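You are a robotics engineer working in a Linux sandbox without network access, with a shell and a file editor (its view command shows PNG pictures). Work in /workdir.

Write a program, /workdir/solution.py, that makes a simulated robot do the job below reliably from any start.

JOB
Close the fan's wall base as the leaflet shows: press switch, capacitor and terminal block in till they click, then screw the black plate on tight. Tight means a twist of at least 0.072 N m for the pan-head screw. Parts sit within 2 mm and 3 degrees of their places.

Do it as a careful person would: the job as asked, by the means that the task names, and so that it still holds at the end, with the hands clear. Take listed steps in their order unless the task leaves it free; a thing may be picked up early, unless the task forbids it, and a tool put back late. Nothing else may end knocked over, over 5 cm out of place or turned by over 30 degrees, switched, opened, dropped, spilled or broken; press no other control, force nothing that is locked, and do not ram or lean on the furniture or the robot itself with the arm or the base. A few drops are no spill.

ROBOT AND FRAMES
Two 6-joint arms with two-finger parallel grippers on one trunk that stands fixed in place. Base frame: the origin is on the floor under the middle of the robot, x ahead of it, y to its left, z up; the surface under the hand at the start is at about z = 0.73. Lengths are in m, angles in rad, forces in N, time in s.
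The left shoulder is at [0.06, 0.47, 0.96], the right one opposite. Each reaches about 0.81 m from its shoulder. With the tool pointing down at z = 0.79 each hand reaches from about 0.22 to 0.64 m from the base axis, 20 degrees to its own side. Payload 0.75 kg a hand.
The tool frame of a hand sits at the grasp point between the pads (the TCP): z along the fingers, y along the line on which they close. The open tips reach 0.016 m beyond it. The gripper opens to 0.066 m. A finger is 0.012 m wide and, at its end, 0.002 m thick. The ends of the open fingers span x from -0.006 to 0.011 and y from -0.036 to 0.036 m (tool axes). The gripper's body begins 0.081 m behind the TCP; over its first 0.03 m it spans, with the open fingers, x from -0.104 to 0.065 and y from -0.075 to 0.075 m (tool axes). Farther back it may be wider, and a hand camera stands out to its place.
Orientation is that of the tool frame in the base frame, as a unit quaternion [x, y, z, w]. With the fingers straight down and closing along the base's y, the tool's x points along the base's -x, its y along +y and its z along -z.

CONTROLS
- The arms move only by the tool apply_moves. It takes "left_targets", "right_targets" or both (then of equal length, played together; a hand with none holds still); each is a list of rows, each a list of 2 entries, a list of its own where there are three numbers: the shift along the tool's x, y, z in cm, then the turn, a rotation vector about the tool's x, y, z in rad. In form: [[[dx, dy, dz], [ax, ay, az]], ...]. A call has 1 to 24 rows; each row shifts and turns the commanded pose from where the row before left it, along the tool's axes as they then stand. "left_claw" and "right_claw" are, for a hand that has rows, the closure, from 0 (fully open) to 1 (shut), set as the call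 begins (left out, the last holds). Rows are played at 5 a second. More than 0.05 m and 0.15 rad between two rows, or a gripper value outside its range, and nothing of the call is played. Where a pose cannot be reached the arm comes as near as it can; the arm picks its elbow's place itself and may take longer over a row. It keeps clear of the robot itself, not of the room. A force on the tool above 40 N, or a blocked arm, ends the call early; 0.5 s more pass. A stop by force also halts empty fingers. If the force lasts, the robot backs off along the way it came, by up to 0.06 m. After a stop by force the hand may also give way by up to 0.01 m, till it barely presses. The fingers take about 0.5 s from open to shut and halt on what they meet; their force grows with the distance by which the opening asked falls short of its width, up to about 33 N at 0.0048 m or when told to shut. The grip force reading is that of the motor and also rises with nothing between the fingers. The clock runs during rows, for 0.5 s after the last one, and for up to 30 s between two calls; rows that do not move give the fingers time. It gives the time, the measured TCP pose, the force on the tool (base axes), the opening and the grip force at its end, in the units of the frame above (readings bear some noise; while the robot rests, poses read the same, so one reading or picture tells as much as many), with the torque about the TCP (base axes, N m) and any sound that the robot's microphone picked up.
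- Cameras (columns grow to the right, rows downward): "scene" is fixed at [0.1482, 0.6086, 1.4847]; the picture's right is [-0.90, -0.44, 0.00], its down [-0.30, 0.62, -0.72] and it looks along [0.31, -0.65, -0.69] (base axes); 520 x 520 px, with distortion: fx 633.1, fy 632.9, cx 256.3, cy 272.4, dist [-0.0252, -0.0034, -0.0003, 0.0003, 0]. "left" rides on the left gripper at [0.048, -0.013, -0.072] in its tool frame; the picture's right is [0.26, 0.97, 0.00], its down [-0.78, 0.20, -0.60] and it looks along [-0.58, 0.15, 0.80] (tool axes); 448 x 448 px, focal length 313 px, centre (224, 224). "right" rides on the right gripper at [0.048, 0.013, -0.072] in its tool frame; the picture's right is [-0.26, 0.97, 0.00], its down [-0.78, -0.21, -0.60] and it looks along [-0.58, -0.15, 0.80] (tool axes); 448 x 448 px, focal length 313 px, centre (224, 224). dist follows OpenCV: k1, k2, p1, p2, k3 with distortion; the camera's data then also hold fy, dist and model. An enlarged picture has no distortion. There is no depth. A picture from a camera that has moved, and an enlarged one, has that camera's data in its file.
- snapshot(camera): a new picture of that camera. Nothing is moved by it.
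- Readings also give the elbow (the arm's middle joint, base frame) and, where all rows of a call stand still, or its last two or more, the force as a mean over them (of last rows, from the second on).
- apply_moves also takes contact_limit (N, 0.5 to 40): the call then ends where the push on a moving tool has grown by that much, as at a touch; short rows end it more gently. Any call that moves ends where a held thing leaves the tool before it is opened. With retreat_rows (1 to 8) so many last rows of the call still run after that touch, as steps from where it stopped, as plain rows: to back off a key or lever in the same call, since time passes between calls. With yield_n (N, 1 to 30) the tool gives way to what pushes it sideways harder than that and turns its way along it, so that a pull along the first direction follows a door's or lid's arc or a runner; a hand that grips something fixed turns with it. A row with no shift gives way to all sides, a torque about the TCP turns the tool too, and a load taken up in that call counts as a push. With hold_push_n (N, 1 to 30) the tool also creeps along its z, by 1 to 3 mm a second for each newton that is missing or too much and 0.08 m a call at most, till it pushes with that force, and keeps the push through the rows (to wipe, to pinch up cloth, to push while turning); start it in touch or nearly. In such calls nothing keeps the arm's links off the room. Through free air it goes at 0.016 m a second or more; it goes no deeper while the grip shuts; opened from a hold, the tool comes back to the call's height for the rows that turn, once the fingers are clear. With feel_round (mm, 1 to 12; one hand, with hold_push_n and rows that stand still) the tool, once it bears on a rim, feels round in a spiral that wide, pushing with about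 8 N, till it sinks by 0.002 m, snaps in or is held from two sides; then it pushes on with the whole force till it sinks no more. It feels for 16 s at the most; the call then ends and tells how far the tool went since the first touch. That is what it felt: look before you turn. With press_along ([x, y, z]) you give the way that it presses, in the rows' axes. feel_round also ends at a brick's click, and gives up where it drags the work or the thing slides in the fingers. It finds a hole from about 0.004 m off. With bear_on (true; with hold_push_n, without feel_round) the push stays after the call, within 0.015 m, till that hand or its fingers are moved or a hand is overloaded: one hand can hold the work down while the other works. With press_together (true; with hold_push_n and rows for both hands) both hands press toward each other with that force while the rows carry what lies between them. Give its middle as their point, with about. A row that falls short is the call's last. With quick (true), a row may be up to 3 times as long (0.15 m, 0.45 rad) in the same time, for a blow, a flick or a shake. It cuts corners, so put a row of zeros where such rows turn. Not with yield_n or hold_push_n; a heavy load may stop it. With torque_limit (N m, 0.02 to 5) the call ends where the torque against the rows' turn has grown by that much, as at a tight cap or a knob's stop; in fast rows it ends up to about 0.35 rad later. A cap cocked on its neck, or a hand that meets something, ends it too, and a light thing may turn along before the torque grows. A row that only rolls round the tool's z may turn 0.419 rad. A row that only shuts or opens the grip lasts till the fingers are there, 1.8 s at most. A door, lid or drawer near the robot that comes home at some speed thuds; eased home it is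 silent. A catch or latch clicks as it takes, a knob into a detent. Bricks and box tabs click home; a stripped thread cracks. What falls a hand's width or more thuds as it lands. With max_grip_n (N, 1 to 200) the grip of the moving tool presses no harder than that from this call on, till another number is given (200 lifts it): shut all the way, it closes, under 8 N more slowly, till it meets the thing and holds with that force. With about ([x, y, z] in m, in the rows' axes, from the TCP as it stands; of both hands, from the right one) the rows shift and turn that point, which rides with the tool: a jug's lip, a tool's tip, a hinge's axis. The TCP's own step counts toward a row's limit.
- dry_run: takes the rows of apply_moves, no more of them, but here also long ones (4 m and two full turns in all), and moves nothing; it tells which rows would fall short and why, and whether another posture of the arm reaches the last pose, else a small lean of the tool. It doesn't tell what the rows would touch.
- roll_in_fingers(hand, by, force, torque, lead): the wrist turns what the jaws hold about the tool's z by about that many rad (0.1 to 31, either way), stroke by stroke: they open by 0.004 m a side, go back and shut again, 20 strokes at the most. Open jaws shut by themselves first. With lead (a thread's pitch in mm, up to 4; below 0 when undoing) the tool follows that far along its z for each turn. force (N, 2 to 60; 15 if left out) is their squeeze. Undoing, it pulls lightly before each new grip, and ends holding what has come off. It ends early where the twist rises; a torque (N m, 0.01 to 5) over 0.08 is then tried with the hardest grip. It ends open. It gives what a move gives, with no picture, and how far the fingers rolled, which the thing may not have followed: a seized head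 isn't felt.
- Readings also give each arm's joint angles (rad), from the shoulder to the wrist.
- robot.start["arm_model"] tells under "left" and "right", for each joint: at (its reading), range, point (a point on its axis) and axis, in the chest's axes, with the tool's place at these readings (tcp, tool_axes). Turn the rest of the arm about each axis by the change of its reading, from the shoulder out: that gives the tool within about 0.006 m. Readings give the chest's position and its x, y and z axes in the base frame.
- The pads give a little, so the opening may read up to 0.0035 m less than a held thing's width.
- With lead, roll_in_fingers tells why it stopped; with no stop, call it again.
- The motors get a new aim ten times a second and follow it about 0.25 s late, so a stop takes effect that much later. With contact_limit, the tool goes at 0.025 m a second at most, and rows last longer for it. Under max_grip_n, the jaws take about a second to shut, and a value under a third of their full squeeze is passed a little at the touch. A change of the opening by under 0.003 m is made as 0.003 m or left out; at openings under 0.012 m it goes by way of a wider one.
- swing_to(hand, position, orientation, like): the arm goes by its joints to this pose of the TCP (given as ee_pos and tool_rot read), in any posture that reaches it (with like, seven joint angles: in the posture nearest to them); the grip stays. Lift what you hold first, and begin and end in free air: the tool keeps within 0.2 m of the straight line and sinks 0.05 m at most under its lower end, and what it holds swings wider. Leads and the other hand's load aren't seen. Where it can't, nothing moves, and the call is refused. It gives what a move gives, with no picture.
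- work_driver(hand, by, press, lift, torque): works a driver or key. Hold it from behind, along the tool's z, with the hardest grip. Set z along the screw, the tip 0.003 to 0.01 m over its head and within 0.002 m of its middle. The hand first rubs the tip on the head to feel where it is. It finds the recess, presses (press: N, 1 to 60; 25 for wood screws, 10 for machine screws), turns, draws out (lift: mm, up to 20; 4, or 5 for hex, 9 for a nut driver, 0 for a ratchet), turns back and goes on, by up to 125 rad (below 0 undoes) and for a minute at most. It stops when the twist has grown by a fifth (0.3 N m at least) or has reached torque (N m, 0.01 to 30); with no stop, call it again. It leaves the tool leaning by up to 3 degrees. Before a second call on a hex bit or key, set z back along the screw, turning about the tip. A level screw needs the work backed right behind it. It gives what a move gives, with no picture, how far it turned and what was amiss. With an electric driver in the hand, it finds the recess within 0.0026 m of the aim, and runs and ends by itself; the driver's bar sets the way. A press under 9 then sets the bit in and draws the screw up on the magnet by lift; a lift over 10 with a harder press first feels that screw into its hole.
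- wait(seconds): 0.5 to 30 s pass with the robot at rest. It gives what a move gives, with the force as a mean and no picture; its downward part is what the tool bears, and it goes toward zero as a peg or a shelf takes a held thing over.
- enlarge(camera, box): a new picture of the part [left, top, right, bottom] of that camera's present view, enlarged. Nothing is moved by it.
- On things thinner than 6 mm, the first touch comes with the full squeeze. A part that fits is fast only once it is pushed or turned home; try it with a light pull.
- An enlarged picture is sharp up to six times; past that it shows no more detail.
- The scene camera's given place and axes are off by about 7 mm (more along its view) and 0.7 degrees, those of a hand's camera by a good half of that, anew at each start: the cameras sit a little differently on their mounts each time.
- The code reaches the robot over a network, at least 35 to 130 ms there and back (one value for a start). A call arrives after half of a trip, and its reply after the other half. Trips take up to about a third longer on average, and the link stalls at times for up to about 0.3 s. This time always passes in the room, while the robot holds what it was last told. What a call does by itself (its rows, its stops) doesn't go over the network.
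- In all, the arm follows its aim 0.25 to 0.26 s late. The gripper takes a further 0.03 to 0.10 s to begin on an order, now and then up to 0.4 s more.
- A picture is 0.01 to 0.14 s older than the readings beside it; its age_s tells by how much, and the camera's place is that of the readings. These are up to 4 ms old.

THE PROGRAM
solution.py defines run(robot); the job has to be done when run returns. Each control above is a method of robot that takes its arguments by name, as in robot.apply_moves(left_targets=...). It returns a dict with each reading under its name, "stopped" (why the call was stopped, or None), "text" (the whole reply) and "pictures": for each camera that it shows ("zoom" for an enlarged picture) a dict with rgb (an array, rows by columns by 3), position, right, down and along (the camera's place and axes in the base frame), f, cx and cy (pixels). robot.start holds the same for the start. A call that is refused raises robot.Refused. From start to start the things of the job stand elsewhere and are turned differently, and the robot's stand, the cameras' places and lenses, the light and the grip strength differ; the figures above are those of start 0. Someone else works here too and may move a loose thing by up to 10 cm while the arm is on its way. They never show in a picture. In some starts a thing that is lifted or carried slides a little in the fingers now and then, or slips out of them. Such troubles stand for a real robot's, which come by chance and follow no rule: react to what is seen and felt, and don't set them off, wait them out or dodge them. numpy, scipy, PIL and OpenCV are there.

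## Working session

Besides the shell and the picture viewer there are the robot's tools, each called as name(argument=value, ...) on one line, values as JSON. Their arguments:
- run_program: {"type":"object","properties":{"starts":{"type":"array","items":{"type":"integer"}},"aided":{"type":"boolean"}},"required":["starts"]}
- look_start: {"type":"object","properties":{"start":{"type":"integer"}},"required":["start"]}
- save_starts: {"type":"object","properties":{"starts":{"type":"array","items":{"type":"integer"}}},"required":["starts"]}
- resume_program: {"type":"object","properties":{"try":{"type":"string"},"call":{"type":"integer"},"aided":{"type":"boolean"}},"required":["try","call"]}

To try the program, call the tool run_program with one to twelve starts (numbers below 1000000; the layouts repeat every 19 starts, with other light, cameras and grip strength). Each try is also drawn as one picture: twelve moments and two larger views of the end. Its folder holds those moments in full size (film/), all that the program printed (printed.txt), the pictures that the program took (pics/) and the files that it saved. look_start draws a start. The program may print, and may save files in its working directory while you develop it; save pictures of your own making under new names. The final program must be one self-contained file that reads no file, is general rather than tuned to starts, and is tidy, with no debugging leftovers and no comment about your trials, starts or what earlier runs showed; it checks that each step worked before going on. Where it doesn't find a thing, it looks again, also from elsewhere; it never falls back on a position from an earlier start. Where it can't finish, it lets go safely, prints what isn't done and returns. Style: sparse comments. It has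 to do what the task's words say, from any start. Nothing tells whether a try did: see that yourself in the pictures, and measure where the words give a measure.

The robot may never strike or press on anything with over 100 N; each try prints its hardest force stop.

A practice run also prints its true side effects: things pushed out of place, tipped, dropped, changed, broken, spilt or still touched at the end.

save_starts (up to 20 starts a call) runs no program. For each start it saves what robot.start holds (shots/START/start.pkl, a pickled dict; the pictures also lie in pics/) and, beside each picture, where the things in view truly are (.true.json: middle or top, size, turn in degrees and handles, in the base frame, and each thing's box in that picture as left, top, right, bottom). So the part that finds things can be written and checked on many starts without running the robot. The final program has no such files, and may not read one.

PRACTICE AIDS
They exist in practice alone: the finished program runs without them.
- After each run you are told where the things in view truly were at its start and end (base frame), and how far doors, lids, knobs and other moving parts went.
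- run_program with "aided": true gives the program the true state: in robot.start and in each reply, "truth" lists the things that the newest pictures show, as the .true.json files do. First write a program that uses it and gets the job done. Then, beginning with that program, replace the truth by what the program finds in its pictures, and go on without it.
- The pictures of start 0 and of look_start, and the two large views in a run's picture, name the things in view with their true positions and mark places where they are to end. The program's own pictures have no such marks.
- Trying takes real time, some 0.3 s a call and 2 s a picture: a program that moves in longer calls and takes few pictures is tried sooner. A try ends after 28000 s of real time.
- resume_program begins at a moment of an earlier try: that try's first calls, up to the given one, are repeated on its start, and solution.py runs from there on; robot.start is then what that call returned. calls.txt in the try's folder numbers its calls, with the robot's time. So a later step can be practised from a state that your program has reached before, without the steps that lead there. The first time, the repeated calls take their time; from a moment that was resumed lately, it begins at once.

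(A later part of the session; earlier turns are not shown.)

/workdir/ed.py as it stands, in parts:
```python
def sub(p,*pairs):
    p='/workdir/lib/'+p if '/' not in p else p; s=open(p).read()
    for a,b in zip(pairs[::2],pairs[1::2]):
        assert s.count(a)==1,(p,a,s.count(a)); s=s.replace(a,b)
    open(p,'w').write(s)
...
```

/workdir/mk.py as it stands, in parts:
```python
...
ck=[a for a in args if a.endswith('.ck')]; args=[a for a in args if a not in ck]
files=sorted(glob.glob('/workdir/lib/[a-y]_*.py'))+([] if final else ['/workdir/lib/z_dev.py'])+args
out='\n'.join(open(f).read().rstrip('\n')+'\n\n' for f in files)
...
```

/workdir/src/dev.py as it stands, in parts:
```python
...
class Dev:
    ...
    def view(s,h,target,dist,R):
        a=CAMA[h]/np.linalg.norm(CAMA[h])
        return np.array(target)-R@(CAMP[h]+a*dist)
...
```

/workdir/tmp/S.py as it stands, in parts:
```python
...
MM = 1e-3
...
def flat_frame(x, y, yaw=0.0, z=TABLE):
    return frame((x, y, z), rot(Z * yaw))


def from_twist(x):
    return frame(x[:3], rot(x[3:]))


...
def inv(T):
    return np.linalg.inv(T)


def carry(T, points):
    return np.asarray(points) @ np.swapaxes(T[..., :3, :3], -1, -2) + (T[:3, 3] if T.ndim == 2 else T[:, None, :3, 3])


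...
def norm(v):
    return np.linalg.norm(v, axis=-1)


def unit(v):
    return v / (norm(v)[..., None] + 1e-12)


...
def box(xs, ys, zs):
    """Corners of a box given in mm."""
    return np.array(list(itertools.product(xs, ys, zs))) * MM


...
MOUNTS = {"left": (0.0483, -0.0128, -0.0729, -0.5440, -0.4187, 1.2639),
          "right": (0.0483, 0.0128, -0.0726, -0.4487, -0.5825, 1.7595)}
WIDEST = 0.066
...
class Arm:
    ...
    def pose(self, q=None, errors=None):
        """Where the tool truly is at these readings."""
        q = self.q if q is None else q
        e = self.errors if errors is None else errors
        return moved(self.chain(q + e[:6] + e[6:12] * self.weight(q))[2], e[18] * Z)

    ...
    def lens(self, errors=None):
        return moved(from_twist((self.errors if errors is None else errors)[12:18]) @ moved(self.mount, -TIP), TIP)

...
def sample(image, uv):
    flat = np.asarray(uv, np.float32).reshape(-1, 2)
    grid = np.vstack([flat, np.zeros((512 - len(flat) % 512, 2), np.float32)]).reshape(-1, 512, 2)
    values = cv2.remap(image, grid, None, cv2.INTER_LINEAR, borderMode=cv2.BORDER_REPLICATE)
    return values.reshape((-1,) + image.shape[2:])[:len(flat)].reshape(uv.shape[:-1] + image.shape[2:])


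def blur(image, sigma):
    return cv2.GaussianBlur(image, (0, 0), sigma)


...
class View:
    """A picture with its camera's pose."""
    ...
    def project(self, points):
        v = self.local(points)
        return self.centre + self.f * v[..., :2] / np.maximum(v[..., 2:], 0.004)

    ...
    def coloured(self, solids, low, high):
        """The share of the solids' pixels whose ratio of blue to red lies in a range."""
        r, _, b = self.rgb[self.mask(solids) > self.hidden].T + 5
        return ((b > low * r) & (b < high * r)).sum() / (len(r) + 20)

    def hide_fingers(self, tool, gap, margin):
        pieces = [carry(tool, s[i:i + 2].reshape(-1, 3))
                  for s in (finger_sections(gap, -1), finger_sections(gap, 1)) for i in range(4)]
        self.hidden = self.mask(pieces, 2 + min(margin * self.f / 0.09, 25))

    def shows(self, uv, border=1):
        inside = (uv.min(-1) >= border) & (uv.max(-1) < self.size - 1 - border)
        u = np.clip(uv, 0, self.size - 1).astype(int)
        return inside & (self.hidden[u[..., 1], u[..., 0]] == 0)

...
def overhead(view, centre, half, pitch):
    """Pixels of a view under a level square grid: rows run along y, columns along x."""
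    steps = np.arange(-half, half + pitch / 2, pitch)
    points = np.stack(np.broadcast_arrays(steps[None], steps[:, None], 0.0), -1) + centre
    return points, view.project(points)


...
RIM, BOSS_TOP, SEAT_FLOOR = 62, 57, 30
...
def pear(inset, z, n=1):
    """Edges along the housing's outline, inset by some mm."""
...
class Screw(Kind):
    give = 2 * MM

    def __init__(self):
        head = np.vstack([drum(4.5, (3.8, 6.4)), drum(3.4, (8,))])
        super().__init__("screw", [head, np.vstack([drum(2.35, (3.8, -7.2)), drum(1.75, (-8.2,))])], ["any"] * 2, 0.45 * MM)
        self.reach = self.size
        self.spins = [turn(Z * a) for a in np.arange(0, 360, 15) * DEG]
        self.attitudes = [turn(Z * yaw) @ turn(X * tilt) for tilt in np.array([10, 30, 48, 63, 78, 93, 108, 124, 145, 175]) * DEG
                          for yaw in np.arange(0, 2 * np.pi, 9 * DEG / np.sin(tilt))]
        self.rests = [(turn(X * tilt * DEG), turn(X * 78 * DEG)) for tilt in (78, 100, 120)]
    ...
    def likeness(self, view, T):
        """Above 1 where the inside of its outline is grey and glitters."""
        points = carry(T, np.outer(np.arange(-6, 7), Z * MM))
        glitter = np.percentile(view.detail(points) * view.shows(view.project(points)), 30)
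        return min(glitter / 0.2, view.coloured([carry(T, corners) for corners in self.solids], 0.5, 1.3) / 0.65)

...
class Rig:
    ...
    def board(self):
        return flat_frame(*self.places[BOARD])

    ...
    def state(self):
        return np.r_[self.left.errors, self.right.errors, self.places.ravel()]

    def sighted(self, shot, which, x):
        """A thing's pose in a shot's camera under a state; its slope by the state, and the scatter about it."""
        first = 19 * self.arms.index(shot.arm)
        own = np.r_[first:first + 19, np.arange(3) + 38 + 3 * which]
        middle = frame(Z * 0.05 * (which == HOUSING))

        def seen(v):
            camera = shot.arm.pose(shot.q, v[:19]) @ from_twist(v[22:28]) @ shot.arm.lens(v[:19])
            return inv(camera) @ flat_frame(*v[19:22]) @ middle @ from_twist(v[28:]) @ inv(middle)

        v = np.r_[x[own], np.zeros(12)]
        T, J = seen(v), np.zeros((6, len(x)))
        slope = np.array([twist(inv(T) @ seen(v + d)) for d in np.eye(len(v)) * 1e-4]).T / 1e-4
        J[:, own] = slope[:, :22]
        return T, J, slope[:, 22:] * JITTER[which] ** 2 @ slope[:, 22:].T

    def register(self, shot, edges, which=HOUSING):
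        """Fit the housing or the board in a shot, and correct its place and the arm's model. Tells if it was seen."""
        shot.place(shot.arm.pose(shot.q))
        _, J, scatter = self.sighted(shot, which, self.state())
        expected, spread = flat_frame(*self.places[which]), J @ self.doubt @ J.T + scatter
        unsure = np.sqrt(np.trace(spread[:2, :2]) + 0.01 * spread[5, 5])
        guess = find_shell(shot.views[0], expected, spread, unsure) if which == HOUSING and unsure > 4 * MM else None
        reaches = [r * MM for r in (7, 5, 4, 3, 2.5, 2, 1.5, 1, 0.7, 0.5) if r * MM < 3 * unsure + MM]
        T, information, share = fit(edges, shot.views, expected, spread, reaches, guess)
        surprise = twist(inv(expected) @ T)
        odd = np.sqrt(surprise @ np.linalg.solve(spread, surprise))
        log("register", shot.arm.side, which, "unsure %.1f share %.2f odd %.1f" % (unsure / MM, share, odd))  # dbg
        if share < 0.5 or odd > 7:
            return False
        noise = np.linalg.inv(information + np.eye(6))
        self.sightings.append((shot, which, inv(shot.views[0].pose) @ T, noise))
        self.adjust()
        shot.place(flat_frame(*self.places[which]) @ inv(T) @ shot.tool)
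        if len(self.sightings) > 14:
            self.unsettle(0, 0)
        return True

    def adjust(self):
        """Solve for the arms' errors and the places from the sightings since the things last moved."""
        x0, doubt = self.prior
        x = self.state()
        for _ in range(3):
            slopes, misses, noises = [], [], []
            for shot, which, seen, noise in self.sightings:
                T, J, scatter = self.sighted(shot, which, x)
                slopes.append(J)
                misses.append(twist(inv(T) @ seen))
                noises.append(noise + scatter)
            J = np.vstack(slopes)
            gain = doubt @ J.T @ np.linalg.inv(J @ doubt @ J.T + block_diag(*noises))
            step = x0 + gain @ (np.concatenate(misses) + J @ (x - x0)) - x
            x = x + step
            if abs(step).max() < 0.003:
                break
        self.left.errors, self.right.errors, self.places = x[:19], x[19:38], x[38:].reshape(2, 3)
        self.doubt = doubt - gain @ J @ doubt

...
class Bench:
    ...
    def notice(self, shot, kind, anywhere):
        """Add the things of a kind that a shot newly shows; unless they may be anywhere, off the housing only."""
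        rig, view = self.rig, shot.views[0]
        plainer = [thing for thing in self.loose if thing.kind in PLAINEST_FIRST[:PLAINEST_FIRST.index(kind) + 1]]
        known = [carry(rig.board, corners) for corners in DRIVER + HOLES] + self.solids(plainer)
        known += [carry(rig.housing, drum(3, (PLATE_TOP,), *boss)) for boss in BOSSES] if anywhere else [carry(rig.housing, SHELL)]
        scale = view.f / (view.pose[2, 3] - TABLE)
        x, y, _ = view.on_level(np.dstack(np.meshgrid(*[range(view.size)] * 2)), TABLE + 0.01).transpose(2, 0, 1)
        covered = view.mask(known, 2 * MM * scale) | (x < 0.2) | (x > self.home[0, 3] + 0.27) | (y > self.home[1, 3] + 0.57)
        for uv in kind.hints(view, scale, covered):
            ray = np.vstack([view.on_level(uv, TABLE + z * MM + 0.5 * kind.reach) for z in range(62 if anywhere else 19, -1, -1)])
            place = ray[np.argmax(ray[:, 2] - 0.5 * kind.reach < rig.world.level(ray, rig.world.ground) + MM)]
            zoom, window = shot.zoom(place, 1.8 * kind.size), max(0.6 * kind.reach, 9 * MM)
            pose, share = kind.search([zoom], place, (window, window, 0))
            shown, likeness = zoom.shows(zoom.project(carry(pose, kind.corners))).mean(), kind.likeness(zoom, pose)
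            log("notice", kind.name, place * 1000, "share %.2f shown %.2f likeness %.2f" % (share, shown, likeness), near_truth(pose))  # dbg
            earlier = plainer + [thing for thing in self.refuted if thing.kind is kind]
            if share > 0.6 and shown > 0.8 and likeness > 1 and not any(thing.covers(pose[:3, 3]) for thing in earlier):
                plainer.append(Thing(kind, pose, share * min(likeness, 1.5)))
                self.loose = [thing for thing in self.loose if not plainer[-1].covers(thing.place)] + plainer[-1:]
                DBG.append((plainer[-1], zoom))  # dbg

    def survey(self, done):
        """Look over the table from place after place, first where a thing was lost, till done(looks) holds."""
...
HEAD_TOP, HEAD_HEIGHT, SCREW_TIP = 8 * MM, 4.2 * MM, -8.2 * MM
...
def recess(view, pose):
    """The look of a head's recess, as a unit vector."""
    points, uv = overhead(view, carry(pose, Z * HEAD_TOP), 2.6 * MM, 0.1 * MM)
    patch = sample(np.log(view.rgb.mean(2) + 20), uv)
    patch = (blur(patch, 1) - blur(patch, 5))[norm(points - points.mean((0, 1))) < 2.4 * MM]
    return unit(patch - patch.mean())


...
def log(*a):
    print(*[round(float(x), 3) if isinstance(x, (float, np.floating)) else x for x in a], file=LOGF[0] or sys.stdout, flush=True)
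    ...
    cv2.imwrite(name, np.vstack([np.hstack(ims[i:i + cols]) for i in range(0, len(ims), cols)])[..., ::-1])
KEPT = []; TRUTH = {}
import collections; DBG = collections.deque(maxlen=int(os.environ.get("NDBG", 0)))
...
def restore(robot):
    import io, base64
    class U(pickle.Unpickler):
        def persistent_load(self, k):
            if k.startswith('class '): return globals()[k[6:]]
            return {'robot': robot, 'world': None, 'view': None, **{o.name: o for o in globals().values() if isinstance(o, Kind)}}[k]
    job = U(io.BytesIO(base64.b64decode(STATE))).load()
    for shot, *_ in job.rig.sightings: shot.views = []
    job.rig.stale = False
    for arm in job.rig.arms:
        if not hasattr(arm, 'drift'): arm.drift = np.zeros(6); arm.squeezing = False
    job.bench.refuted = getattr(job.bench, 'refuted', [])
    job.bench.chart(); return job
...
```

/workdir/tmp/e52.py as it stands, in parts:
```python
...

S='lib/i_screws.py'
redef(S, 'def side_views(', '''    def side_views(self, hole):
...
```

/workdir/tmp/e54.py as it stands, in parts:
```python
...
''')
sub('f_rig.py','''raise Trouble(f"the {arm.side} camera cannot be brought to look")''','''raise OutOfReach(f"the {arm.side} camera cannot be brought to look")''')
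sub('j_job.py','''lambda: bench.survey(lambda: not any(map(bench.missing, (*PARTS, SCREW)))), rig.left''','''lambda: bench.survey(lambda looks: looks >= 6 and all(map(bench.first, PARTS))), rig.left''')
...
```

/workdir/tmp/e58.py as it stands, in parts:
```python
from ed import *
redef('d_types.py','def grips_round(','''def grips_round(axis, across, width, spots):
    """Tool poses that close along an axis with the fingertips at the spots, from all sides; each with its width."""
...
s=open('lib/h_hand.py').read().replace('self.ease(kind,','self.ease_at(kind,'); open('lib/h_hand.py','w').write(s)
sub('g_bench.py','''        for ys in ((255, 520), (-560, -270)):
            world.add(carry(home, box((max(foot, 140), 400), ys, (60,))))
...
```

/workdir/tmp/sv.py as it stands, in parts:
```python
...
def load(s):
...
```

View /workdir/tmp/out.png

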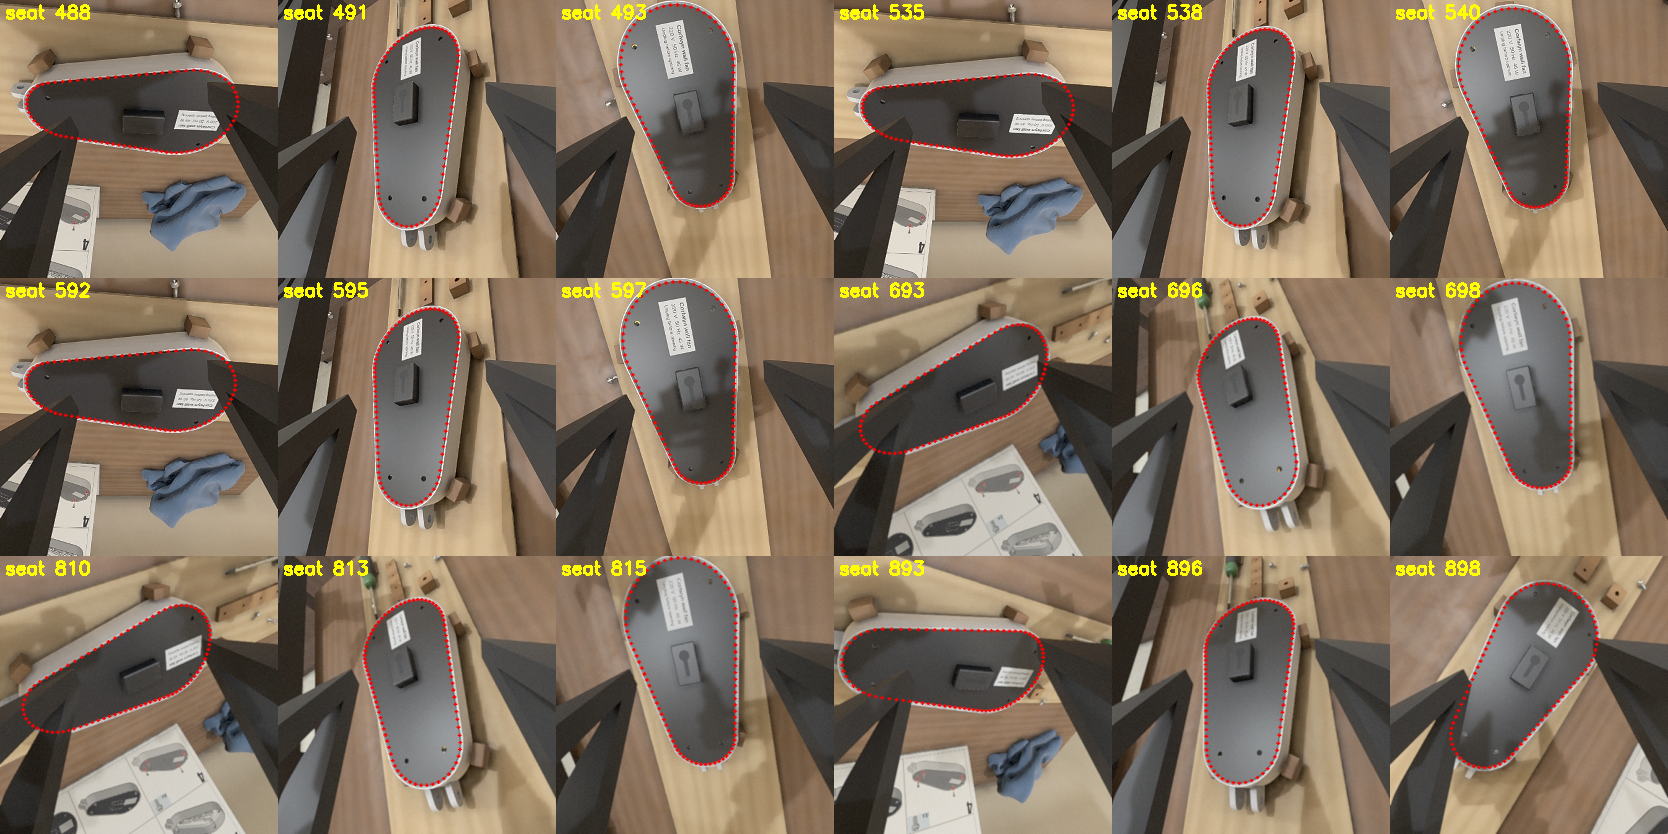

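```bash
cd /workdir/tmp; cat > t63.py <<'EOF'
from S import *
import glob
def bands(view):
    rim = pear(0, RIM, 2)
    inward = np.cross(Z, rim[:, 3:]); sight = unit(view.pose[:3, 3] - rim[:, :3])
    slant = (inward * sight).sum(1) / sight[:, 2]
    uv = view.project(rim[:, None, :3] + inward[:, None] * np.arange(-3, 12, 0.25)[:, None] * MM)
    blue = sample(view.rgb[..., 2], uv)
    ok = view.shows(uv).all(1) & (slant > 0.25)
    dark, light = blue[:, -8:].mean(1), blue.max(1)
    edge = np.argmax(blue[:, ::-1] > ((dark + light) / 2)[:, None], 1)
    w = (blue > ((dark + light) / 2)[:, None]).sum(1) * 0.25 * (light > 1.2 * dark + 5)
    return ok, w, slant, light / dark
for path in sorted(glob.glob('/workdir/runs/054_start[0129]/log*.pkl')+glob.glob('/workdir/runs/036_start*/log*.pkl')):
    if not any(k in path for k in ('log06','log.pkl','036')): continue
    V=[d for d in pickle.load(open(path,'rb')) if d['tag']=='seat']
    for i in range(0,len(V),3):
        msg=[]
        for d in V[i:i+3]:
            p=d['views'][-1]; v=View(p,p['pose'])
            if v.pose[2,3]>.7: v.pose=inv(flat_frame(*d['places'][0]))@v.pose
            tool=v.pose@inv(from_twist(np.array(MOUNTS['right']))); v.hide_fingers(tool,WIDEST,2*MM)
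            ok,w,s,c=bands(v); r=w[ok]
            if ok.sum()<7: msg.append('-'); continue
            m=np.median(np.lib.stride_tricks.sliding_window_view(r,7),1)
            msg.append('n%3d s%.1f min %.1f med %.1f c%.1f'%(ok.sum(),np.median(s[ok]),m.min(),np.median(r),np.percentile(c[ok],10)))
        print(path[14:26],V[i].get('call'),' | '.join(msg))
EOF
python t63.py
```

```text
036_start0/l 402 n 62 s1.2 min 0.0 med 5.2 c1.2 | n 62 s1.1 min 0.0 med 0.0 c1.0 | n151 s0.3 min 0.0 med 3.5 c1.1
036_start11/ 499 n 64 s1.1 min 3.5 med 4.8 c5.2 | n 64 s1.1 min 1.8 med 4.5 c2.7 | n105 s0.4 min 0.8 med 1.5 c1.8
036_start12/ 624 n 63 s1.1 min 4.8 med 5.0 c4.9 | n 63 s1.1 min 1.8 med 4.0 c2.7 | n150 s0.3 min 0.8 med 3.0 c1.7
036_start4/l 646 n 63 s1.1 min 4.2 med 5.2 c4.9 | n 62 s1.1 min 1.2 med 3.2 c3.0 | n107 s0.4 min 1.0 med 1.5 c2.1
054_start0/l 693 n 61 s1.0 min 5.2 med 6.8 c3.2 | n 99 s0.7 min 2.5 med 4.8 c1.9 | n105 s0.4 min 1.8 med 4.0 c1.5
054_start0/l 810 n 61 s1.0 min 4.8 med 6.8 c3.3 | n100 s0.7 min 2.2 med 4.8 c1.9 | n101 s0.4 min 2.0 med 3.8 c1.5
054_start0/l 893 n 64 s0.8 min 4.0 med 6.2 c3.7 | n 99 s0.7 min 2.2 med 4.5 c1.9 | n 98 s0.4 min 3.0 med 4.8 c2.6
054_start0/l 946 n 64 s1.1 min 6.2 med 6.5 c4.6 | n 64 s1.1 min 3.2 med 6.0 c2.3 | n110 s0.3 min 1.5 med 4.4 c1.8
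054_start0/l 1007 n 74 s1.6 min 3.8 med 7.2 c3.7 | n 89 s0.7 min 2.2 med 4.5 c1.8 | n108 s0.4 min 3.8 med 4.8 c2.9
054_start0/l 1067 n 62 s1.2 min 6.5 med 6.8 c4.8 | n 65 s1.0 min 3.2 med 6.2 c2.3 | n115 s0.3 min 1.5 med 4.5 c1.6
054_start0/l 1123 n 72 s1.6 min 2.8 med 7.5 c4.0 | n 89 s0.7 min 2.5 med 4.8 c1.8 | n108 s0.4 min 3.5 med 4.9 c2.8
054_start0/l 1217 n 63 s1.1 min 6.5 med 6.8 c4.6 | n 65 s1.1 min 3.5 med 6.2 c2.3 | n111 s0.3 min 1.5 med 4.5 c1.9
054_start0/l 1338 n 73 s1.6 min 3.0 med 7.8 c3.6 | n 88 s0.7 min 2.5 med 4.8 c1.9 | n108 s0.4 min 3.5 med 5.0 c2.7
054_start0/l 1389 n 62 s1.2 min 6.2 med 6.8 c4.6 | n 64 s1.1 min 3.2 med 6.5 c2.3 | n116 s0.3 min 1.5 med 4.5 c1.8
054_start0/l 1470 n 74 s1.6 min 3.2 med 7.2 c3.4 | n 90 s0.7 min 2.2 med 4.8 c1.9 | n108 s0.4 min 3.5 med 4.8 c2.6
054_start0/l 1518 n 63 s1.1 min 6.8 med 7.2 c4.7 | n 66 s1.1 min 3.5 med 6.1 c2.3 | n124 s0.3 min 1.8 med 4.6 c1.8
054_start0/l 596 n 62 s1.2 min 6.5 med 7.2 c4.3 | n 63 s1.1 min 3.5 med 5.8 c2.3 | n124 s0.3 min 1.8 med 4.5 c1.9
054_start1/l 659 n 52 s1.4 min 5.5 med 6.0 c4.0 | n 99 s0.7 min 1.2 med 2.2 c2.2 | n122 s0.4 min 1.5 med 3.2 c3.0
054_start1/l 706 n 64 s1.1 min 4.5 med 5.2 c4.9 | n 97 s0.9 min 1.2 med 3.2 c2.2 | n152 s0.3 min 1.0 med 3.0 c2.0
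054_start1/l 741 n 77 s1.0 min 1.5 med 5.0 c4.1 | n100 s0.7 min 1.2 med 2.2 c2.1 | n122 s0.4 min 1.5 med 3.5 c3.1
054_start1/l 785 n 62 s1.1 min 4.5 med 5.0 c5.1 | n100 s0.9 min 1.5 med 3.5 c2.2 | n147 s0.3 min 0.8 med 3.0 c1.9
054_start1/l 899 n 74 s1.6 min 1.5 med 6.0 c3.9 | n 91 s0.7 min 1.2 med 2.5 c2.1 | n 57 s0.7 min 1.8 med 4.2 c2.8
054_start1/l 998 n 73 s1.6 min 1.5 med 5.5 c4.3 | n 88 s0.7 min 1.2 med 2.2 c2.2 | n107 s0.4 min 1.8 med 4.0 c3.1
054_start1/l 1060 n 52 s1.4 min 5.5 med 6.0 c4.1 | n 99 s0.7 min 1.2 med 2.2 c2.1 | n120 s0.4 min 1.8 med 3.5 c3.2
054_start1/l 519 n 62 s1.1 min 3.0 med 5.5 c5.0 | n100 s0.9 min 1.2 med 3.2 c2.1 | n149 s0.3 min 0.8 med 2.5 c2.0
054_start2/l 488 n 62 s1.1 min 4.5 med 5.0 c5.1 | n101 s0.9 min 1.2 med 3.5 c2.3 | n117 s0.3 min 1.0 med 2.2 c2.1
054_start2/l 535 n 62 s1.2 min 3.8 med 5.0 c4.9 | n100 s0.9 min 1.2 med 3.8 c2.3 | n122 s0.3 min 1.0 med 3.2 c2.4
054_start2/l 592 n 63 s1.2 min 4.5 med 4.8 c5.1 | n101 s0.9 min 1.5 med 3.5 c2.3 | n113 s0.3 min 1.0 med 3.2 c2.4
054_start9/l 827 n 74 s1.5 min 2.0 med 6.0 c3.6 | n 90 s0.7 min 1.5 med 3.0 c2.1 | n108 s0.4 min 2.0 med 3.8 c2.8
054_start9/l 873 n 64 s1.2 min 5.5 med 5.8 c4.8 | n 62 s1.1 min 2.5 med 4.8 c2.7 | n152 s0.3 min 1.0 med 3.2 c1.7
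054_start9/l 948 n 61 s0.8 min 2.8 med 5.2 c4.1 | n 99 s0.7 min 1.8 med 3.8 c2.1 | n 95 s0.5 min 1.2 med 3.5 c1.8
054_start9/l 1086 n 60 s0.8 min 2.5 med 4.0 c1.3 | n 99 s0.7 min 2.2 med 4.0 c1.3 | n 95 s0.5 min 3.0 med 3.8 c1.5
054_start9/l 1241 n 73 s1.6 min 0.0 med 5.0 c1.1 | n 91 s0.7 min 0.0 med 3.8 c1.1 | n108 s0.4 min 0.0 med 3.1 c1.1
054_start9/l 1307 n 63 s1.2 min 5.5 med 6.2 c4.8 | n 64 s1.1 min 2.5 med 4.9 c2.6 | n147 s0.3 min 1.0 med 3.2 c1.7
054_start9/l 1389 n 72 s1.6 min 1.8 med 6.5 c3.1 | n 90 s0.7 min 1.5 med 3.8 c2.1 | n108 s0.4 min 2.0 med 4.2 c2.8
054_start9/l 687 n 64 s1.2 min 4.0 med 5.6 c4.7 | n 63 s1.1 min 2.0 med 5.2 c2.7 | n160 s0.3 min 1.2 med 3.2 c1.7
```

```bash
cd /workdir; F() { grep -av "^register\|^blobs\|^settle\|^notice\|^lens\|^white\|^   at\|^   grip\|^plate ho\|^plate low\|^grounded\|^bring\|^hole\|^   dip"; }; awk '/=== STEP 7/{p=1} p' runs/054_start9/out.txt | F | cut -c1-150 | sed -n '12,62p'; echo; awk '/=== STEP 7/{p=1} p' runs/054_start1/out.txt | F | cut -c1-200 | tail -22
```

```text
hold doubtful 0.44
hold [ 0.11 13.87  0.11] [ 3.65 -1.61 -2.81] share 0.82 gap 7.4
hold doubtful 0.53
hold [0.2  7.6  0.14] [-1.87 -0.43  4.66] share 0.71 gap 7.4
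side [-6.63  4.42  8.87] believed [-0.64  1.4  10.57] [-0.03 -0.25  0.97] share 0.66
side [ 0.31  1.02 12.14] believed [ 0.39  0.61 12.33] [-0.   -0.04  1.  ] share 0.73
in [ 1.57 -0.64 -4.6 ] [ 1.56 -1.29 -4.16] [-0.03 -0.08  1.  ] share 0.37
head [-3.12  5.12 -4.66] share 0.57
head [-2.03  4.67 -3.95] share 0.59
head [6.58 4.36 3.33] share 0.48
TROUBLE fastening screw 1 : a screw's head cannot be seen call 796 
head [0.01 3.86 0.14] share 0.37
head [-1.74  5.42  4.91] share 0.30
head [-1.88  4.8   3.42] share 0.43
plate seat [-1.76 -1.68  2.25  0.19 32.12 -9.45] share 0.84 heights 0.2 4.3
plate spot [ 0.41  0.03  0.74  0.03  0.06 -0.06] score 0.64 share 0.85
plate [413.97  31.09 733.98  25.92 -16.53 -55.06] share 0.57
plate pregrasp [  0.82  -3.45  -1.44 -27.3   15.19   1.67] 0.988
plate lean [ 0.43 -0.57  3.43  1.73 -1.7  -5.09]
plate lean [ 0.79 -0.47  1.52  1.94 -0.11 -3.47]
plate seat [-0.16  0.24  0.6   0.62  4.9  -0.86] share 0.87 heights 0.3 1.0
locate screw [377.85 128.28 794.04] [-0.41  0.32  0.86] share 0.63 likeness 1.51 sure inf <screw 3mm tilt 38>
plan screw direct 0.99 chosen 0.99 here 1.00 last 1.00 lean 16 None
pregrasp [-2.23  1.42 -0.78] share 0.58
grip 0.0 of 9.0 [ 0.25 -0.17  1.31]
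TROUBLE fastening screw 1 : the fingers did not close on the screw call 899 
head [-3.16  3.91 -4.95] share 0.33
head [-0.96  2.66  0.85] share 0.32
head [-4.64  1.91 -3.34] share 0.45
plate seat [ -1.39  -0.48   1.79  -6.64  12.89 -11.35] share 0.82 heights 0.4 2.9
plate spot [ 0.41  0.03  0.74  0.01  0.04 -0.06] score 0.64 share 0.87
plate [413.58  31.3  733.36  17.01 -10.79 -51.74] share 0.59
plate pregrasp [ -0.32  -3.97  -0.24 -24.29   6.03 -14.91] 0.814
plate lean [  1.74   2.78  11.29  19.99 -11.38   0.03]
plate lean [  2.08   1.79  11.04  12.15 -10.54   0.84]
plate lean [  2.45   1.35  10.79  10.3  -10.2    1.05]
plate lean [-0.3   0.32  3.17  0.54  1.75  3.88]
plate lean [ 0.14  0.86  3.08  3.83 -1.92  2.04]
plate lean [ 0.31  1.28  3.16  6.11 -2.5  -1.35]
plate lean [-1.45  0.93  3.55  2.51  5.77 -5.37]
plate lean [-0.85  1.45  3.46  5.5   3.03 -2.67]
plate lean [-0.67  1.26  3.35  3.64  4.3  -2.93]
plate lean [ 1.25  0.78  3.93  4.94 -0.44 -1.02]
plate lean [ 0.73 -0.77  3.38  1.29  2.   -2.09]
plate lean [ 1.51 -0.37  3.75  0.73  0.42 -3.25]
TROUBLE fastening screw 1 : a place is beyond the right arm's reach call 1044 
head [ 1.99  0.32 -1.97] share 0.28
head [-5.12  5.32  5.59] share 0.57
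head [4.09 5.3  6.83] share 0.53
plate seat [-0.15 -0.06  0.88 -4.28  8.93 -3.89] share 0.57 heights -0.0 1.6
locate screw [379.41 120.56 792.97] [-0.08  0.07 -0.99] share 0.36 likeness 0.65 sure inf <nothing>

head [ 0.48  1.65 -4.47] share 0.27
head [-3.77  4.22  0.74] share 0.35
plate seat [ -0.68  -0.68   1.55  -7.36   3.05 -14.18] share 0.81 heights 0.6 2.5
locate screw [361.68 138.04 792.57] [-0.42  0.17  0.89] share 0.72 likeness 1.02 sure inf <screw 2mm tilt 38>
plan screw direct 0.99 chosen 0.99 here 1.00 last 1.00 lean 12 None
pregrasp [ 0.59  1.04 -0.16] share 0.49
grip 0.0 of 9.0 [-0.23 -0.57  2.26]
TROUBLE fastening screw 1 : the fingers did not close on the screw call 1022 
head [-4.05  2.87  1.25] share 0.30
head [-3.92  3.03  4.8 ] share 0.25
head [-2.98  3.5   4.76] share 0.37
plate seat [-1.59 -1.06  2.06 -2.51 19.71 -9.81] share 0.86 heights 0.6 3.2
plate spot [ 0.4   0.04  0.74  0.01  0.05 -0.07] score 0.70 share 0.82
plate [400.39  39.28 731.49 -14.93 -32.27 -74.97] share 0.71
plate pregrasp [ -1.76  -0.57   1.16   5.38  13.88 -12.27] 0.789
  [1107 apply_moves t=2118] stopped in row 2 (right hand): the force on the tool passed its limit at 40 N (the readings are from after the stop); the commanded pose is now the measured one
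TROUBLE fastening screw 1 : a move was stopped: stopped in row 2 (right hand): the force on the tool passed its limit at 40 N (the readings are from after the stop); the commanded pose is now the meas
TROUBLE fastening screw 1 : the housing is nowhere to be seen call 1147 
TROUBLE fastening screw 1 : the housing is nowhere to be seen call 1180 
=== FAILED 7 fastening screw 1 cpu 52 plate [386, -260, 748] y-94 t0; block [403, 108, 779] y86 t6; capacitor [399, 53, 783] y88 t6; block [396, -1, 777] y86 t6; screw [562, 209, 733] y-100 t78; screw
twists {}
end 1185 2271.6
```

```bash
cd /workdir; F() { grep -av "^register\|^blobs\|^settle\|^notice\|^lens\|^white\|^   at\|^   grip\|^plate ho\|^plate low\|^grounded\|^hole\|^   dip"; }; awk '/=== STEP 4/{p=1} /=== STEP 6/{p=0} p' runs/054_start9/out.txt | F | cut -c1-170
```

```text
=== STEP 4 pressing in the capacitor call 287 time 412.8
locate capacitor [553.27 231.07 735.48] [-0.83 -0.55 -0.01] share 0.78 likeness 2.80 sure 0.57 <capacitor 4mm tilt 90>
plan capacitor direct -0.90 chosen 0.37 here 1.00 last 1.00 lean 0 [ 0.3   0.32  0.74  1.34  1.12 -1.34]
pregrasp [-0.69  0.54 -1.77] share 0.98
grip 34.7 of 35.8 [ 0.93 -0.55  0.89]
hold [-0.36 -3.67 -0.18] [-0.86 -0.25  1.33] share 0.97 gap 34.7
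hold [-0.23 -0.42 -0.02] [-0.05 -0.01  0.12] share 0.97 gap 34.7
bring slack 0.25 ends 9.7 rest 39.6
locate capacitor [299.39 320.09 736.37] [-0.13 -0.99  0.02] share 0.76 likeness 2.78 sure 0.50 <capacitor 2mm tilt 90>
plan capacitor direct 0.74 chosen 0.74 here 1.00 last 1.00 lean 50 None
pregrasp [ 0.29  1.92 -1.45] share 0.99
grip 34.7 of 35.8 [ 0.44  0.36 -0.12]
hold [ 0.32 -0.66 -0.45] [-0.3  -0.18  0.11] share 0.98 gap 34.7
hold [  0.22 -11.66   0.44] [ 0.48 -0.21 -0.93] share 0.92 gap 34.7
bring slack 0.43 ends 6.4 rest -5.1
TROUBLE pressing in the capacitor : the capacitor has shifted in the fingers call 351 
locate capacitor [506.48 280.   749.47] [-0.05  0.    1.  ] share 0.84 likeness 3.04 sure 0.14 <capacitor 3mm tilt 0>
locate capacitor [506.2  280.28 750.06] [-0.03 -0.02  1.  ] share 0.69 likeness 2.85 sure 0.27 <capacitor 4mm tilt 0>
plan capacitor direct 1.00 chosen 1.00 here 1.00 last 1.00 lean 0 None
pregrasp [-1.08 -0.69 -0.57] share 0.83
grip 13.0 of 13.8 [ 0.53 -0.27  0.76]
hold [0.4  1.05 0.3 ] [-0.32 -0.29  1.95] share 0.98 gap 13.0
hold [ 0.61 -0.15  0.28] [-0.1  -0.08  0.09] share 0.78 gap 12.7
bring slack 0.30 ends 8.6 rest 48.9
down [ 0.45  5.92 42.82]
down [ 0.1   5.98 37.26]
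lean [-0.21  5.53 33.34]
press 4 [ 0.66 -0.67  5.12] [1.5, -2.2, 9.9]
press 8 [ 0.6  -1.04  3.64] [-2.6, 2.5, 10.8]
press 12 [ 0.49 -1.32  3.24] [-0.4, -0.2, 12.9]
press 16 [ 0.8  -1.29  3.3 ] [4.6, -5.8, 16.4]
press 20 [ 0.6  -0.54  2.54] [1.1, -2.9, 17.5]
  [420 apply_moves t=673] heard: snap
press 24 [ 0.9   0.37 -0.24] [4.4, -7.3, 16.7]
=== DONE 4 pressing in the capacitor cpu 8 plate [403, -282, 748] y-93 t0; block [422, 89, 763] y87 t0; capacitor [419, 35, 772] y86 t1; block [498, 357, 747] y-115 t90; 
checkpoint s05 call 422 time 676.9
=== STEP 5 pressing in the terminal block call 422 time 676.9
locate terminal block [496.86 360.39 746.6 ] [-0.91  0.41 -0.05] share 0.93 likeness 2.52 sure 1.09 <block 4mm tilt 90>
plan terminal block direct -0.90 chosen 0.44 here 1.00 last 1.00 lean 40 [ 0.5   0.32  0.76 -1.55 -0.27  0.27]
pregrasp [-1.23  0.53 -1.27] share 0.94
grip 20.8 of 22.0 [ 1.53 -0.83 -0.79]
hold [-0.22  0.64 -0.12] [-0.23 -0.47  0.09] share 0.97 gap 20.8
hold [-0.71  0.22 -0.17] [0.24 0.16 1.24] share 0.96 gap 20.8
bring slack 0.44 ends 15.9 rest 17.3
locate terminal block [500.54 320.65 758.35] [-0.33  0.94 -0.  ] share 0.96 likeness 2.66 sure 0.31 <block 4mm tilt 90>
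plan terminal block direct 0.88 chosen 0.88 here 1.00 last 1.00 lean 45 None
pregrasp [-0.29 -0.15 -1.01] share 0.95
grip 15.2 of 16.0 [ 1.45  0.14 -0.86]
hold [-1.54 -0.17 -0.05] [-0.19 -0.09  0.83] share 0.96 gap 15.2
hold [-0.87 -6.83  0.65] [ 1.51 -0.23  1.  ] share 0.63 gap 15.2
bring slack 0.40 ends 8.4 rest 19.3
down [  0.41 -47.61  42.63]
down [  0.34 -46.65  36.77]
lean [ -0.19 -45.55  31.94]
press 4 [0.83 0.8  5.48] [-0.5, 2.0, 8.5]
press 8 [0.97 0.73 5.27] [-6.0, 6.2, 10.5]
press 12 [0.99 0.74 5.13] [-4.7, 4.6, 13.9]
press 16 [1.1  0.62 5.01] [1.3, -1.8, 17.5]
press 20 [1.22 0.56 4.94] [5.5, -6.0, 19.6]
press 24 [1.18 0.67 4.86] [-0.4, 0.3, 23.5]
press 28 [1.43 0.5  4.71] [6.0, -7.8, 26.7]
press 32 [0.94 0.72 4.61] [-6.6, 8.1, 25.8]
press 36 [1.16 0.58 4.48] [3.6, -5.1, 29.1]
press 40 [1.09 0.6  4.5 ] [0.6, -1.1, 31.8]
press 44 [1.14 0.72 4.38] [-4.0, 2.9, 35.0]
press 48 [1.19 0.57 4.23] [3.1, -4.1, 38.2]
TROUBLE pressing in the terminal block : the terminal block does not click home call 514 
locate terminal block [413.5  -13.36 774.14] [-0.03 -0.2   0.98] share 0.80 likeness 1.62 sure 0.76 <block 3mm tilt 12>
plan terminal block direct 1.00 chosen 1.00 here 1.00 last 1.00 lean 10 None
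pregrasp [-0.47 -0.38 -0.7 ] share 0.76
grip 15.2 of 16.0 [-0.13  0.54  1.33]
hold [-1.03 -1.4  -1.77] [-1.14 -0.41 -0.1 ] share 0.71 gap 15.2
hold [-0.6  -1.95 -0.21] [ 0.55 -0.06 -0.73] share 0.73 gap 15.2
bring slack 0.28 ends 4.5 rest 32.4
down [ -0.38 -47.93  41.99]
down [ -0.3  -48.18  37.46]
lean [ -0.34 -46.07  34.5 ]
lean [ -0.23 -46.1   34.51]
lean [ -0.2  -46.21  34.33]
press 4 [ 0.09 -0.35  5.04] [3.5, -3.6, 11.9]
press 8 [ 0.04 -0.39  5.02] [-3.1, 3.4, 12.8]
press 12 [ 0.12 -0.46  4.95] [2.9, -2.0, 16.5]
press 16 [ 0.19 -0.4   4.85] [-3.0, 5.0, 17.5]
press 20 [ 0.18 -0.4   4.75] [-0.1, 0.5, 18.3]
press 24 [ 0.28 -0.49  4.68] [5.6, -6.8, 23.8]
press 28 [ 0.19 -0.34  4.57] [-6.0, 6.4, 23.4]
press 32 [ 0.06 -0.41  4.48] [-2.4, 4.0, 27.2]
press 36 [ 0.19 -0.44  4.38] [2.3, -3.9, 31.1]
press 40 [ 0.14 -0.35  4.39] [-7.8, 9.6, 30.0]
  [580 apply_moves t=974] stopped in row 3 (left hand): the force on the tool passed its limit at 41 N (the readings are from after the stop); the commanded pose is now t
TROUBLE pressing in the terminal block : a move was stopped: stopped in row 3 (left hand): the force on the tool passed its limit at 41 N (the readings are from after the
locate terminal block [413.28 -14.5  774.31] [-0.01 -0.2   0.98] share 0.70 likeness 1.61 sure 0.77 <block 3mm tilt 12>
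plan terminal block direct 1.00 chosen 1.00 here 1.00 last 1.00 lean 10 None
pregrasp [ 0.7   0.81 -0.08] share 0.47
grip 15.2 of 16.0 [-0.23  0.08  1.44]
hold [ 0.77 11.19  0.16] [-0.32 -0.32  1.31] share 0.92 gap 15.2
hold [ 0.01 -0.02 -0.06] [ 0.04 -0.03 -0.13] share 0.94 gap 15.2
bring slack 0.33 ends 5.3 rest 31.9
down [  0.68 -47.5   41.78]
down [  0.75 -47.56  37.54]
lean [ -0.29 -48.23  29.42]
press 4 [0.57 2.15 1.43] [-3.4, 4.1, 8.2]
press 8 [0.89 1.9  1.19] [0.1, 0.7, 11.2]
press 12 [0.68 2.21 0.6 ] [4.7, -5.5, 14.3]
  [643 apply_moves t=1095] heard: snap
press 16 [0.57 2.07 0.29] [-3.5, 5.4, 15.7]
=== DONE 5 pressing in the terminal block cpu 11 plate [403, -282, 748] y-93 t0; block [422, 89, 763] y87 t0; capacitor [419, 35, 772] y86 t1; block [415, -19, 771] y-94 
checkpoint s06 call 645 time 1098.5
```

```bash
cd /workdir; cat tmp/sv.py tmp/t56.py; cat lib/a_geom.py | head -40
```

```text
"""offline survey dataset"""
from S import *
import S, base64, glob
def folder(s): return '/workdir/runs/%s_start%d/'%('052' if s<10 else '053',s)
class FakeShot:
    def __init__(self,d,arm):
        self.d,self.arm,self.tool,self.gap,self.q=d,arm,d['tool'],d['gap'],d['q']
        p=d['views'][0]; self.white=d['white']; v=View(p,p['pose'],self.white); v.hide_fingers(self.tool,self.gap,.7*MM); self.views=[v]; self.big=None
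    def zoom(self,point,radius):
        w=self.views[0]
        if self.big is None:
            big=(cv2.imdecode(self.d['mosaic'],1)[...,::-1].astype(np.float32)/255)**2.2; ref=(self.d['views'][0]['rgb'].astype(np.float32)/255)**2.2
            for i in range(4):
                for j in range(4):
                    t=big[j*448:j*448+448,i*448:i*448+448]; r=ref[j*112:j*112+112,i*112:i*112+112]; ts=cv2.resize(t,(112,112),interpolation=cv2.INTER_AREA)
                    ok=(ts.max(2)<.8)&(r.max(2)<.8)&(r.mean(2)>.003)
                    if ok.sum()>50: t*=r[ok].sum()/ts[ok].sum()
            self.big=big
        v=w.local(point); f=w.f/max(v[2],.02); half=int(np.clip(radius*f,38,224))
        left,top=(int(c) for c in np.clip(224+f*v[:2]-half,0,448-2*half))
        c=cv2.resize(self.big[top*4:top*4+8*half,left*4:left*4+8*half],(448,448),interpolation=cv2.INTER_CUBIC).clip(0,None)
        c=255*c**(1/2.2); c=np.clip(c*np.clip(80/c.mean(),.6,1.8),0,255); k=224/half
        view=View(dict(rgb=c,f=w.f*k,cx=(w.centre[0]+.5-left)*k,cy=(w.centre[1]+.5-top)*k),w.pose,self.white); view.hide_fingers(self.tool,self.gap,.7*MM); return view
KINDS={k.name:k for k in (*PARTS,SCREW)}
def load(s):
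    S.STATE=base64.b64encode(open(folder(s)+'s02.ck','rb').read()); job=restore(None)
    L=pickle.load(open(folder(s)+'log.pkl','rb'))
    things={}
    for d in L:
        if d['tag']=='close':
            p=d['views'][0]; v=View(p,p['pose'],d['white']); v.hide_fingers(d['tool'],d['gap'],.7*MM)
            things.setdefault(tuple(d['place']),dict(kind=KINDS[d['kind']],place=d['place'],t=d['thing'],views=[]))['views'].append(v)
    return job,[d for d in L if d['tag']=='survey'],list(things.values())
def crop(v,c,r,n=200,pts=(),gamma=.7,text=''):
    u=v.project(c); k=n/(v.scale(c)*2*r); M=np.array([[k,0,n/2-k*u[0]],[0,k,n/2-k*u[1]]])
    im=cv2.warpAffine((255*(np.clip(v.rgb,0,255)/255)**gamma).astype(np.uint8),M,(n,n),flags=cv2.INTER_CUBIC)
    if len(pts):
        for a,b in v.project(pts)*k+M[:,2]:
            if 0<=a<n and 0<=b<n: cv2.circle(im,(int(a*8),int(b*8)),5,(255,0,0),-1,cv2.LINE_AA,3)
    for i,t in enumerate(text.split('\n')): cv2.putText(im,t,(2,12+13*i),0,.42,(255,255,0),1,cv2.LINE_AA)
    return im
from sv import *
LOGF[0]=open('/dev/null','w'); cv2.setNumThreads(1)
ims=[]
for s in range(int(sys.argv[1]),19,2):
    job,shots,things=load(s); rig,bench=job.rig,job.bench; t0=time.time()
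    for si,d in enumerate(shots):
        sh=FakeShot(d,rig.left); rig.places=d['places']
        for kind in (CAPACITOR,TERMINAL,SWITCH,SCREW):
            bench.chart(); bench.notice(sh,kind,False)
    used=set(); msg=[]
    for th in sorted(bench.loose,key=lambda t:-t.plain):
        dd=[norm(t['place']-th.place) if t['kind'] is th.kind else 1 for t in things]; i=int(np.argmin(dd))
        z=dict(DBG)[th]
        if dd[i]>.012 or i in used: ims.append(crop(z,th.place,1.6*th.kind.size,200,carry(th.pose,th.kind.corners)[::2],text='%d %s %.2f'%(s,th.kind.name,th.plain)))
        if dd[i]>.03: msg.append('FALSE %s %s %.2f'%(th.kind.name,(th.place*1000).astype(int),th.plain))
        elif i in used: msg.append('DUP %s %.0fmm %.2f'%(th.kind.name,dd[i]/MM,th.plain))
        else:
            used.add(i); things[i]['found']=th.pose
            if dd[i]>.012: msg.append('off %s %s %.2f'%(th.kind.name,((th.place-things[i]['place'])*1000).astype(int),th.plain))
    msg+=['MISSED %s %s'%(t['kind'].name,(t['place']*1000).astype(int)) for i,t in enumerate(things) if i not in used]
    print(s,'%.0fs'%(time.time()-t0),msg,flush=True)
    pickle.dump([t.get('found') for t in things],open('found%d.pkl'%s,'wb'))
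sheet('o%s.png'%sys.argv[1],ims,8)
"""Closes the fan's wall base: three parts pressed in, the plate laid on and screwed tight."""
import itertools
import re

import cv2
import numpy as np
from scipy.linalg import block_diag
from scipy.spatial.transform import Rotation

MM = 1e-3
DEG = np.pi / 180
X, Y, Z = np.eye(3)
TABLE = 0.73


class Trouble(Exception):
    """A step that did not work."""


class OutOfReach(Trouble):
    """An arm cannot get to a place."""


# Geometry

def rot(v):
    return cv2.Rodrigues(np.asarray(v, float))[0]


def frame(p=(0, 0, 0), R=np.eye(3)):
    T = np.eye(4)
    T[:3, :3], T[:3, 3] = R, p
    return T


def flat_frame(x, y, yaw=0.0, z=TABLE):
    return frame((x, y, z), rot(Z * yaw))


def from_twist(x):
```

```bash
cd /workdir; cat > tmp/e60.py <<'EOF'
from ed import *
sub('f_rig.py',
'''    def sighted(self, shot, which, x):
        """A thing's pose in a shot's camera under a state; its slope by the state, and the scatter about it."""
        first = 19 * self.arms.index(shot.arm)''','''    def sighted(self, arm, q, which, x):
        """A thing's pose in an arm's camera under a state; its slope by the state, and the scatter about it."""
        first = 19 * self.arms.index(arm)''',
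'shot.arm.pose(shot.q, v[:19]) @ from_twist(v[22:28]) @ shot.arm.lens(v[:19])','arm.pose(q, v[:19]) @ from_twist(v[22:28]) @ arm.lens(v[:19])',
'self.sighted(shot, which, self.state())','self.sighted(shot.arm, shot.q, which, self.state())',
'self.sightings.append((shot, which,','self.sightings.append((shot.arm, shot.q, which,',
'''            for shot, which, seen, noise in self.sightings:
                T, J, scatter = self.sighted(shot, which, x)''','''            for arm, q, which, seen, noise in self.sightings:
                T, J, scatter = self.sighted(arm, q, which, x)''')
sub('z_dev.py',"    for shot, *_ in job.rig.sightings: shot.views = []\n","    job.rig.sightings = [(s[0].arm, s[0].q, *s[1:]) if len(s) == 4 else s for s in job.rig.sightings]\n")
sub('i_screws.py','''    points, uv = overhead(view, carry(pose, Z * HEAD_TOP), 2.6 * MM, 0.1 * MM)
    patch = sample(np.log(view.rgb.mean(2) + 20), uv)
    patch = (blur(patch, 1) - blur(patch, 5))[norm(points - points.mean((0, 1))) < 2.4 * MM]
''','''    patch = sample(np.log(view.rgb.mean(2) + 20), overhead(view, carry(pose, Z * HEAD_TOP), 2.6 * MM, 0.1 * MM)[1])
    patch = (blur(patch, 1) - blur(patch, 5))[np.hypot(*np.mgrid[-26:27, -26:27]) < 24]
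''')
sub('g_bench.py','(y > self.home[1, 3] + 0.57)','(y > max(self.home[1, 3] + 0.57, rig.board[1, 3] + 0.43))',
'''            zoom, window = shot.zoom''','''            HINT.append((kind.name, place, [view.coloured([place + box(*[(-h, h)] * 3) * kind.reach / MM], *kind.hue) for h in (.2, .35)]))  # dbg
            zoom, window = shot.zoom''',
'''                DBG.append((plainer[-1], zoom))  # dbg
''','''                DBG.append((plainer[-1], zoom))  # dbg
                HINT[-1] += (plainer[-1],)  # dbg
''')
sub('z_dev.py','KEPT = []; TRUTH = {}','KEPT = []; TRUTH = {}; HINT = []')
sub('d_types.py','''    give = 2 * MM
''','''    give, hue = 2 * MM, (0.5, 1.3)
''','for corners in self.solids], 0.5, 1.3) / 0.65)','for corners in self.solids], *self.hue) / 0.65)')
EOF
PYTHONPATH=. python tmp/e60.py && OUT=tmp/S.py python mk.py && cd tmp && cat >> t56.py <<'EOF'
pickle.dump([(h[0],h[2],len(h)>3) for h in HINT],open('hint%s.pkl'%sys.argv[1],'wb'))
EOF
(NDBG=30 timeout 560 python t56.py 0 > o0 2>&1 & NDBG=30 timeout 560 python t56.py 1 > o1 2>&1; wait; sort -n o0 o1 | cut -c1-200)
```

```text
0 48s ['DUP screw 2mm 1.03', 'FALSE terminal block [663 278 762] 0.93', 'off switch [ 5 15 -1] 0.91', 'FALSE screw [510 216 735] 0.66', 'FALSE screw [485 384 744] 0.64']
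1 47s ['FALSE terminal block [624 290 761] 0.99']
2 45s ['FALSE terminal block [671 132 761] 0.91']
3 41s ['FALSE terminal block [613 239 761] 0.92']
4 47s ['FALSE terminal block [564 440 741] 1.23', 'off switch [12 -2 -3] 1.19', 'FALSE terminal block [621 182 761] 0.90']
5 41s []
6 48s []
7 47s []
8 40s []
9 47s []
10 45s []
11 47s ['FALSE screw [493 415 744] 0.65']
12 43s ['FALSE switch [487 216 753] 0.88']
13 43s []
14 44s []
15 43s []
16 46s ['FALSE terminal block [668 281 761] 0.94']
17 44s []
18 47s ['FALSE terminal block [575 433 744] 0.97']
```

```bash
cd /workdir/tmp; python - <<'EOF'
import pickle,numpy as np
H=pickle.load(open('hint0.pkl','rb'))+pickle.load(open('hint1.pkl','rb'))
for k in ('capacitor','terminal block','switch','screw'):
    a=np.array([h[1] for h in H if h[0]==k and h[2]]); b=np.array([h[1] for h in H if h[0]==k and not h[2]])
    for i in (0,1):
        print(k,i,len(a),len(b),'acc lowest',np.sort(a[:,i])[:7].round(2),'rej below',[(t,round((b[:,i]<t).mean(),2)) for t in (.05,.1,.2,.3)])
EOF
```

```text
capacitor 0 19 381 acc lowest [0.66 0.75 0.77 0.79 0.83 0.84 0.84] rej below [(0.05, np.float64(0.87)), (0.1, np.float64(0.91)), (0.2, np.float64(0.95)), (0.3, np.float64(0.96))]
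capacitor 1 19 381 acc lowest [0.7  0.75 0.83 0.84 0.85 0.87 0.87] rej below [(0.05, np.float64(0.88)), (0.1, np.float64(0.92)), (0.2, np.float64(0.95)), (0.3, np.float64(0.97))]
terminal block 0 27 349 acc lowest [0.25 0.26 0.29 0.4  0.75 0.81 0.84] rej below [(0.05, np.float64(0.43)), (0.1, np.float64(0.45)), (0.2, np.float64(0.49)), (0.3, np.float64(0.51))]
terminal block 1 27 349 acc lowest [0.19 0.28 0.3  0.39 0.59 0.61 0.68] rej below [(0.05, np.float64(0.43)), (0.1, np.float64(0.47)), (0.2, np.float64(0.5)), (0.3, np.float64(0.54))]
switch 0 21 878 acc lowest [0.23 0.32 0.92 0.92 0.92 0.92 0.92] rej below [(0.05, np.float64(0.27)), (0.1, np.float64(0.33)), (0.2, np.float64(0.44)), (0.3, np.float64(0.55))]
switch 1 21 878 acc lowest [0.47 0.53 0.87 0.89 0.91 0.92 0.92] rej below [(0.05, np.float64(0.11)), (0.1, np.float64(0.15)), (0.2, np.float64(0.31)), (0.3, np.float64(0.44))]
screw 0 81 420 acc lowest [0.3  0.38 0.53 0.56 0.56 0.56 0.56] rej below [(0.05, np.float64(0.03)), (0.1, np.float64(0.04)), (0.2, np.float64(0.09)), (0.3, np.float64(0.27))]
screw 1 81 420 acc lowest [0.5  0.61 0.62 0.71 0.71 0.72 0.72] rej below [(0.05, np.float64(0.02)), (0.1, np.float64(0.02)), (0.2, np.float64(0.03)), (0.3, np.float64(0.11))]
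```

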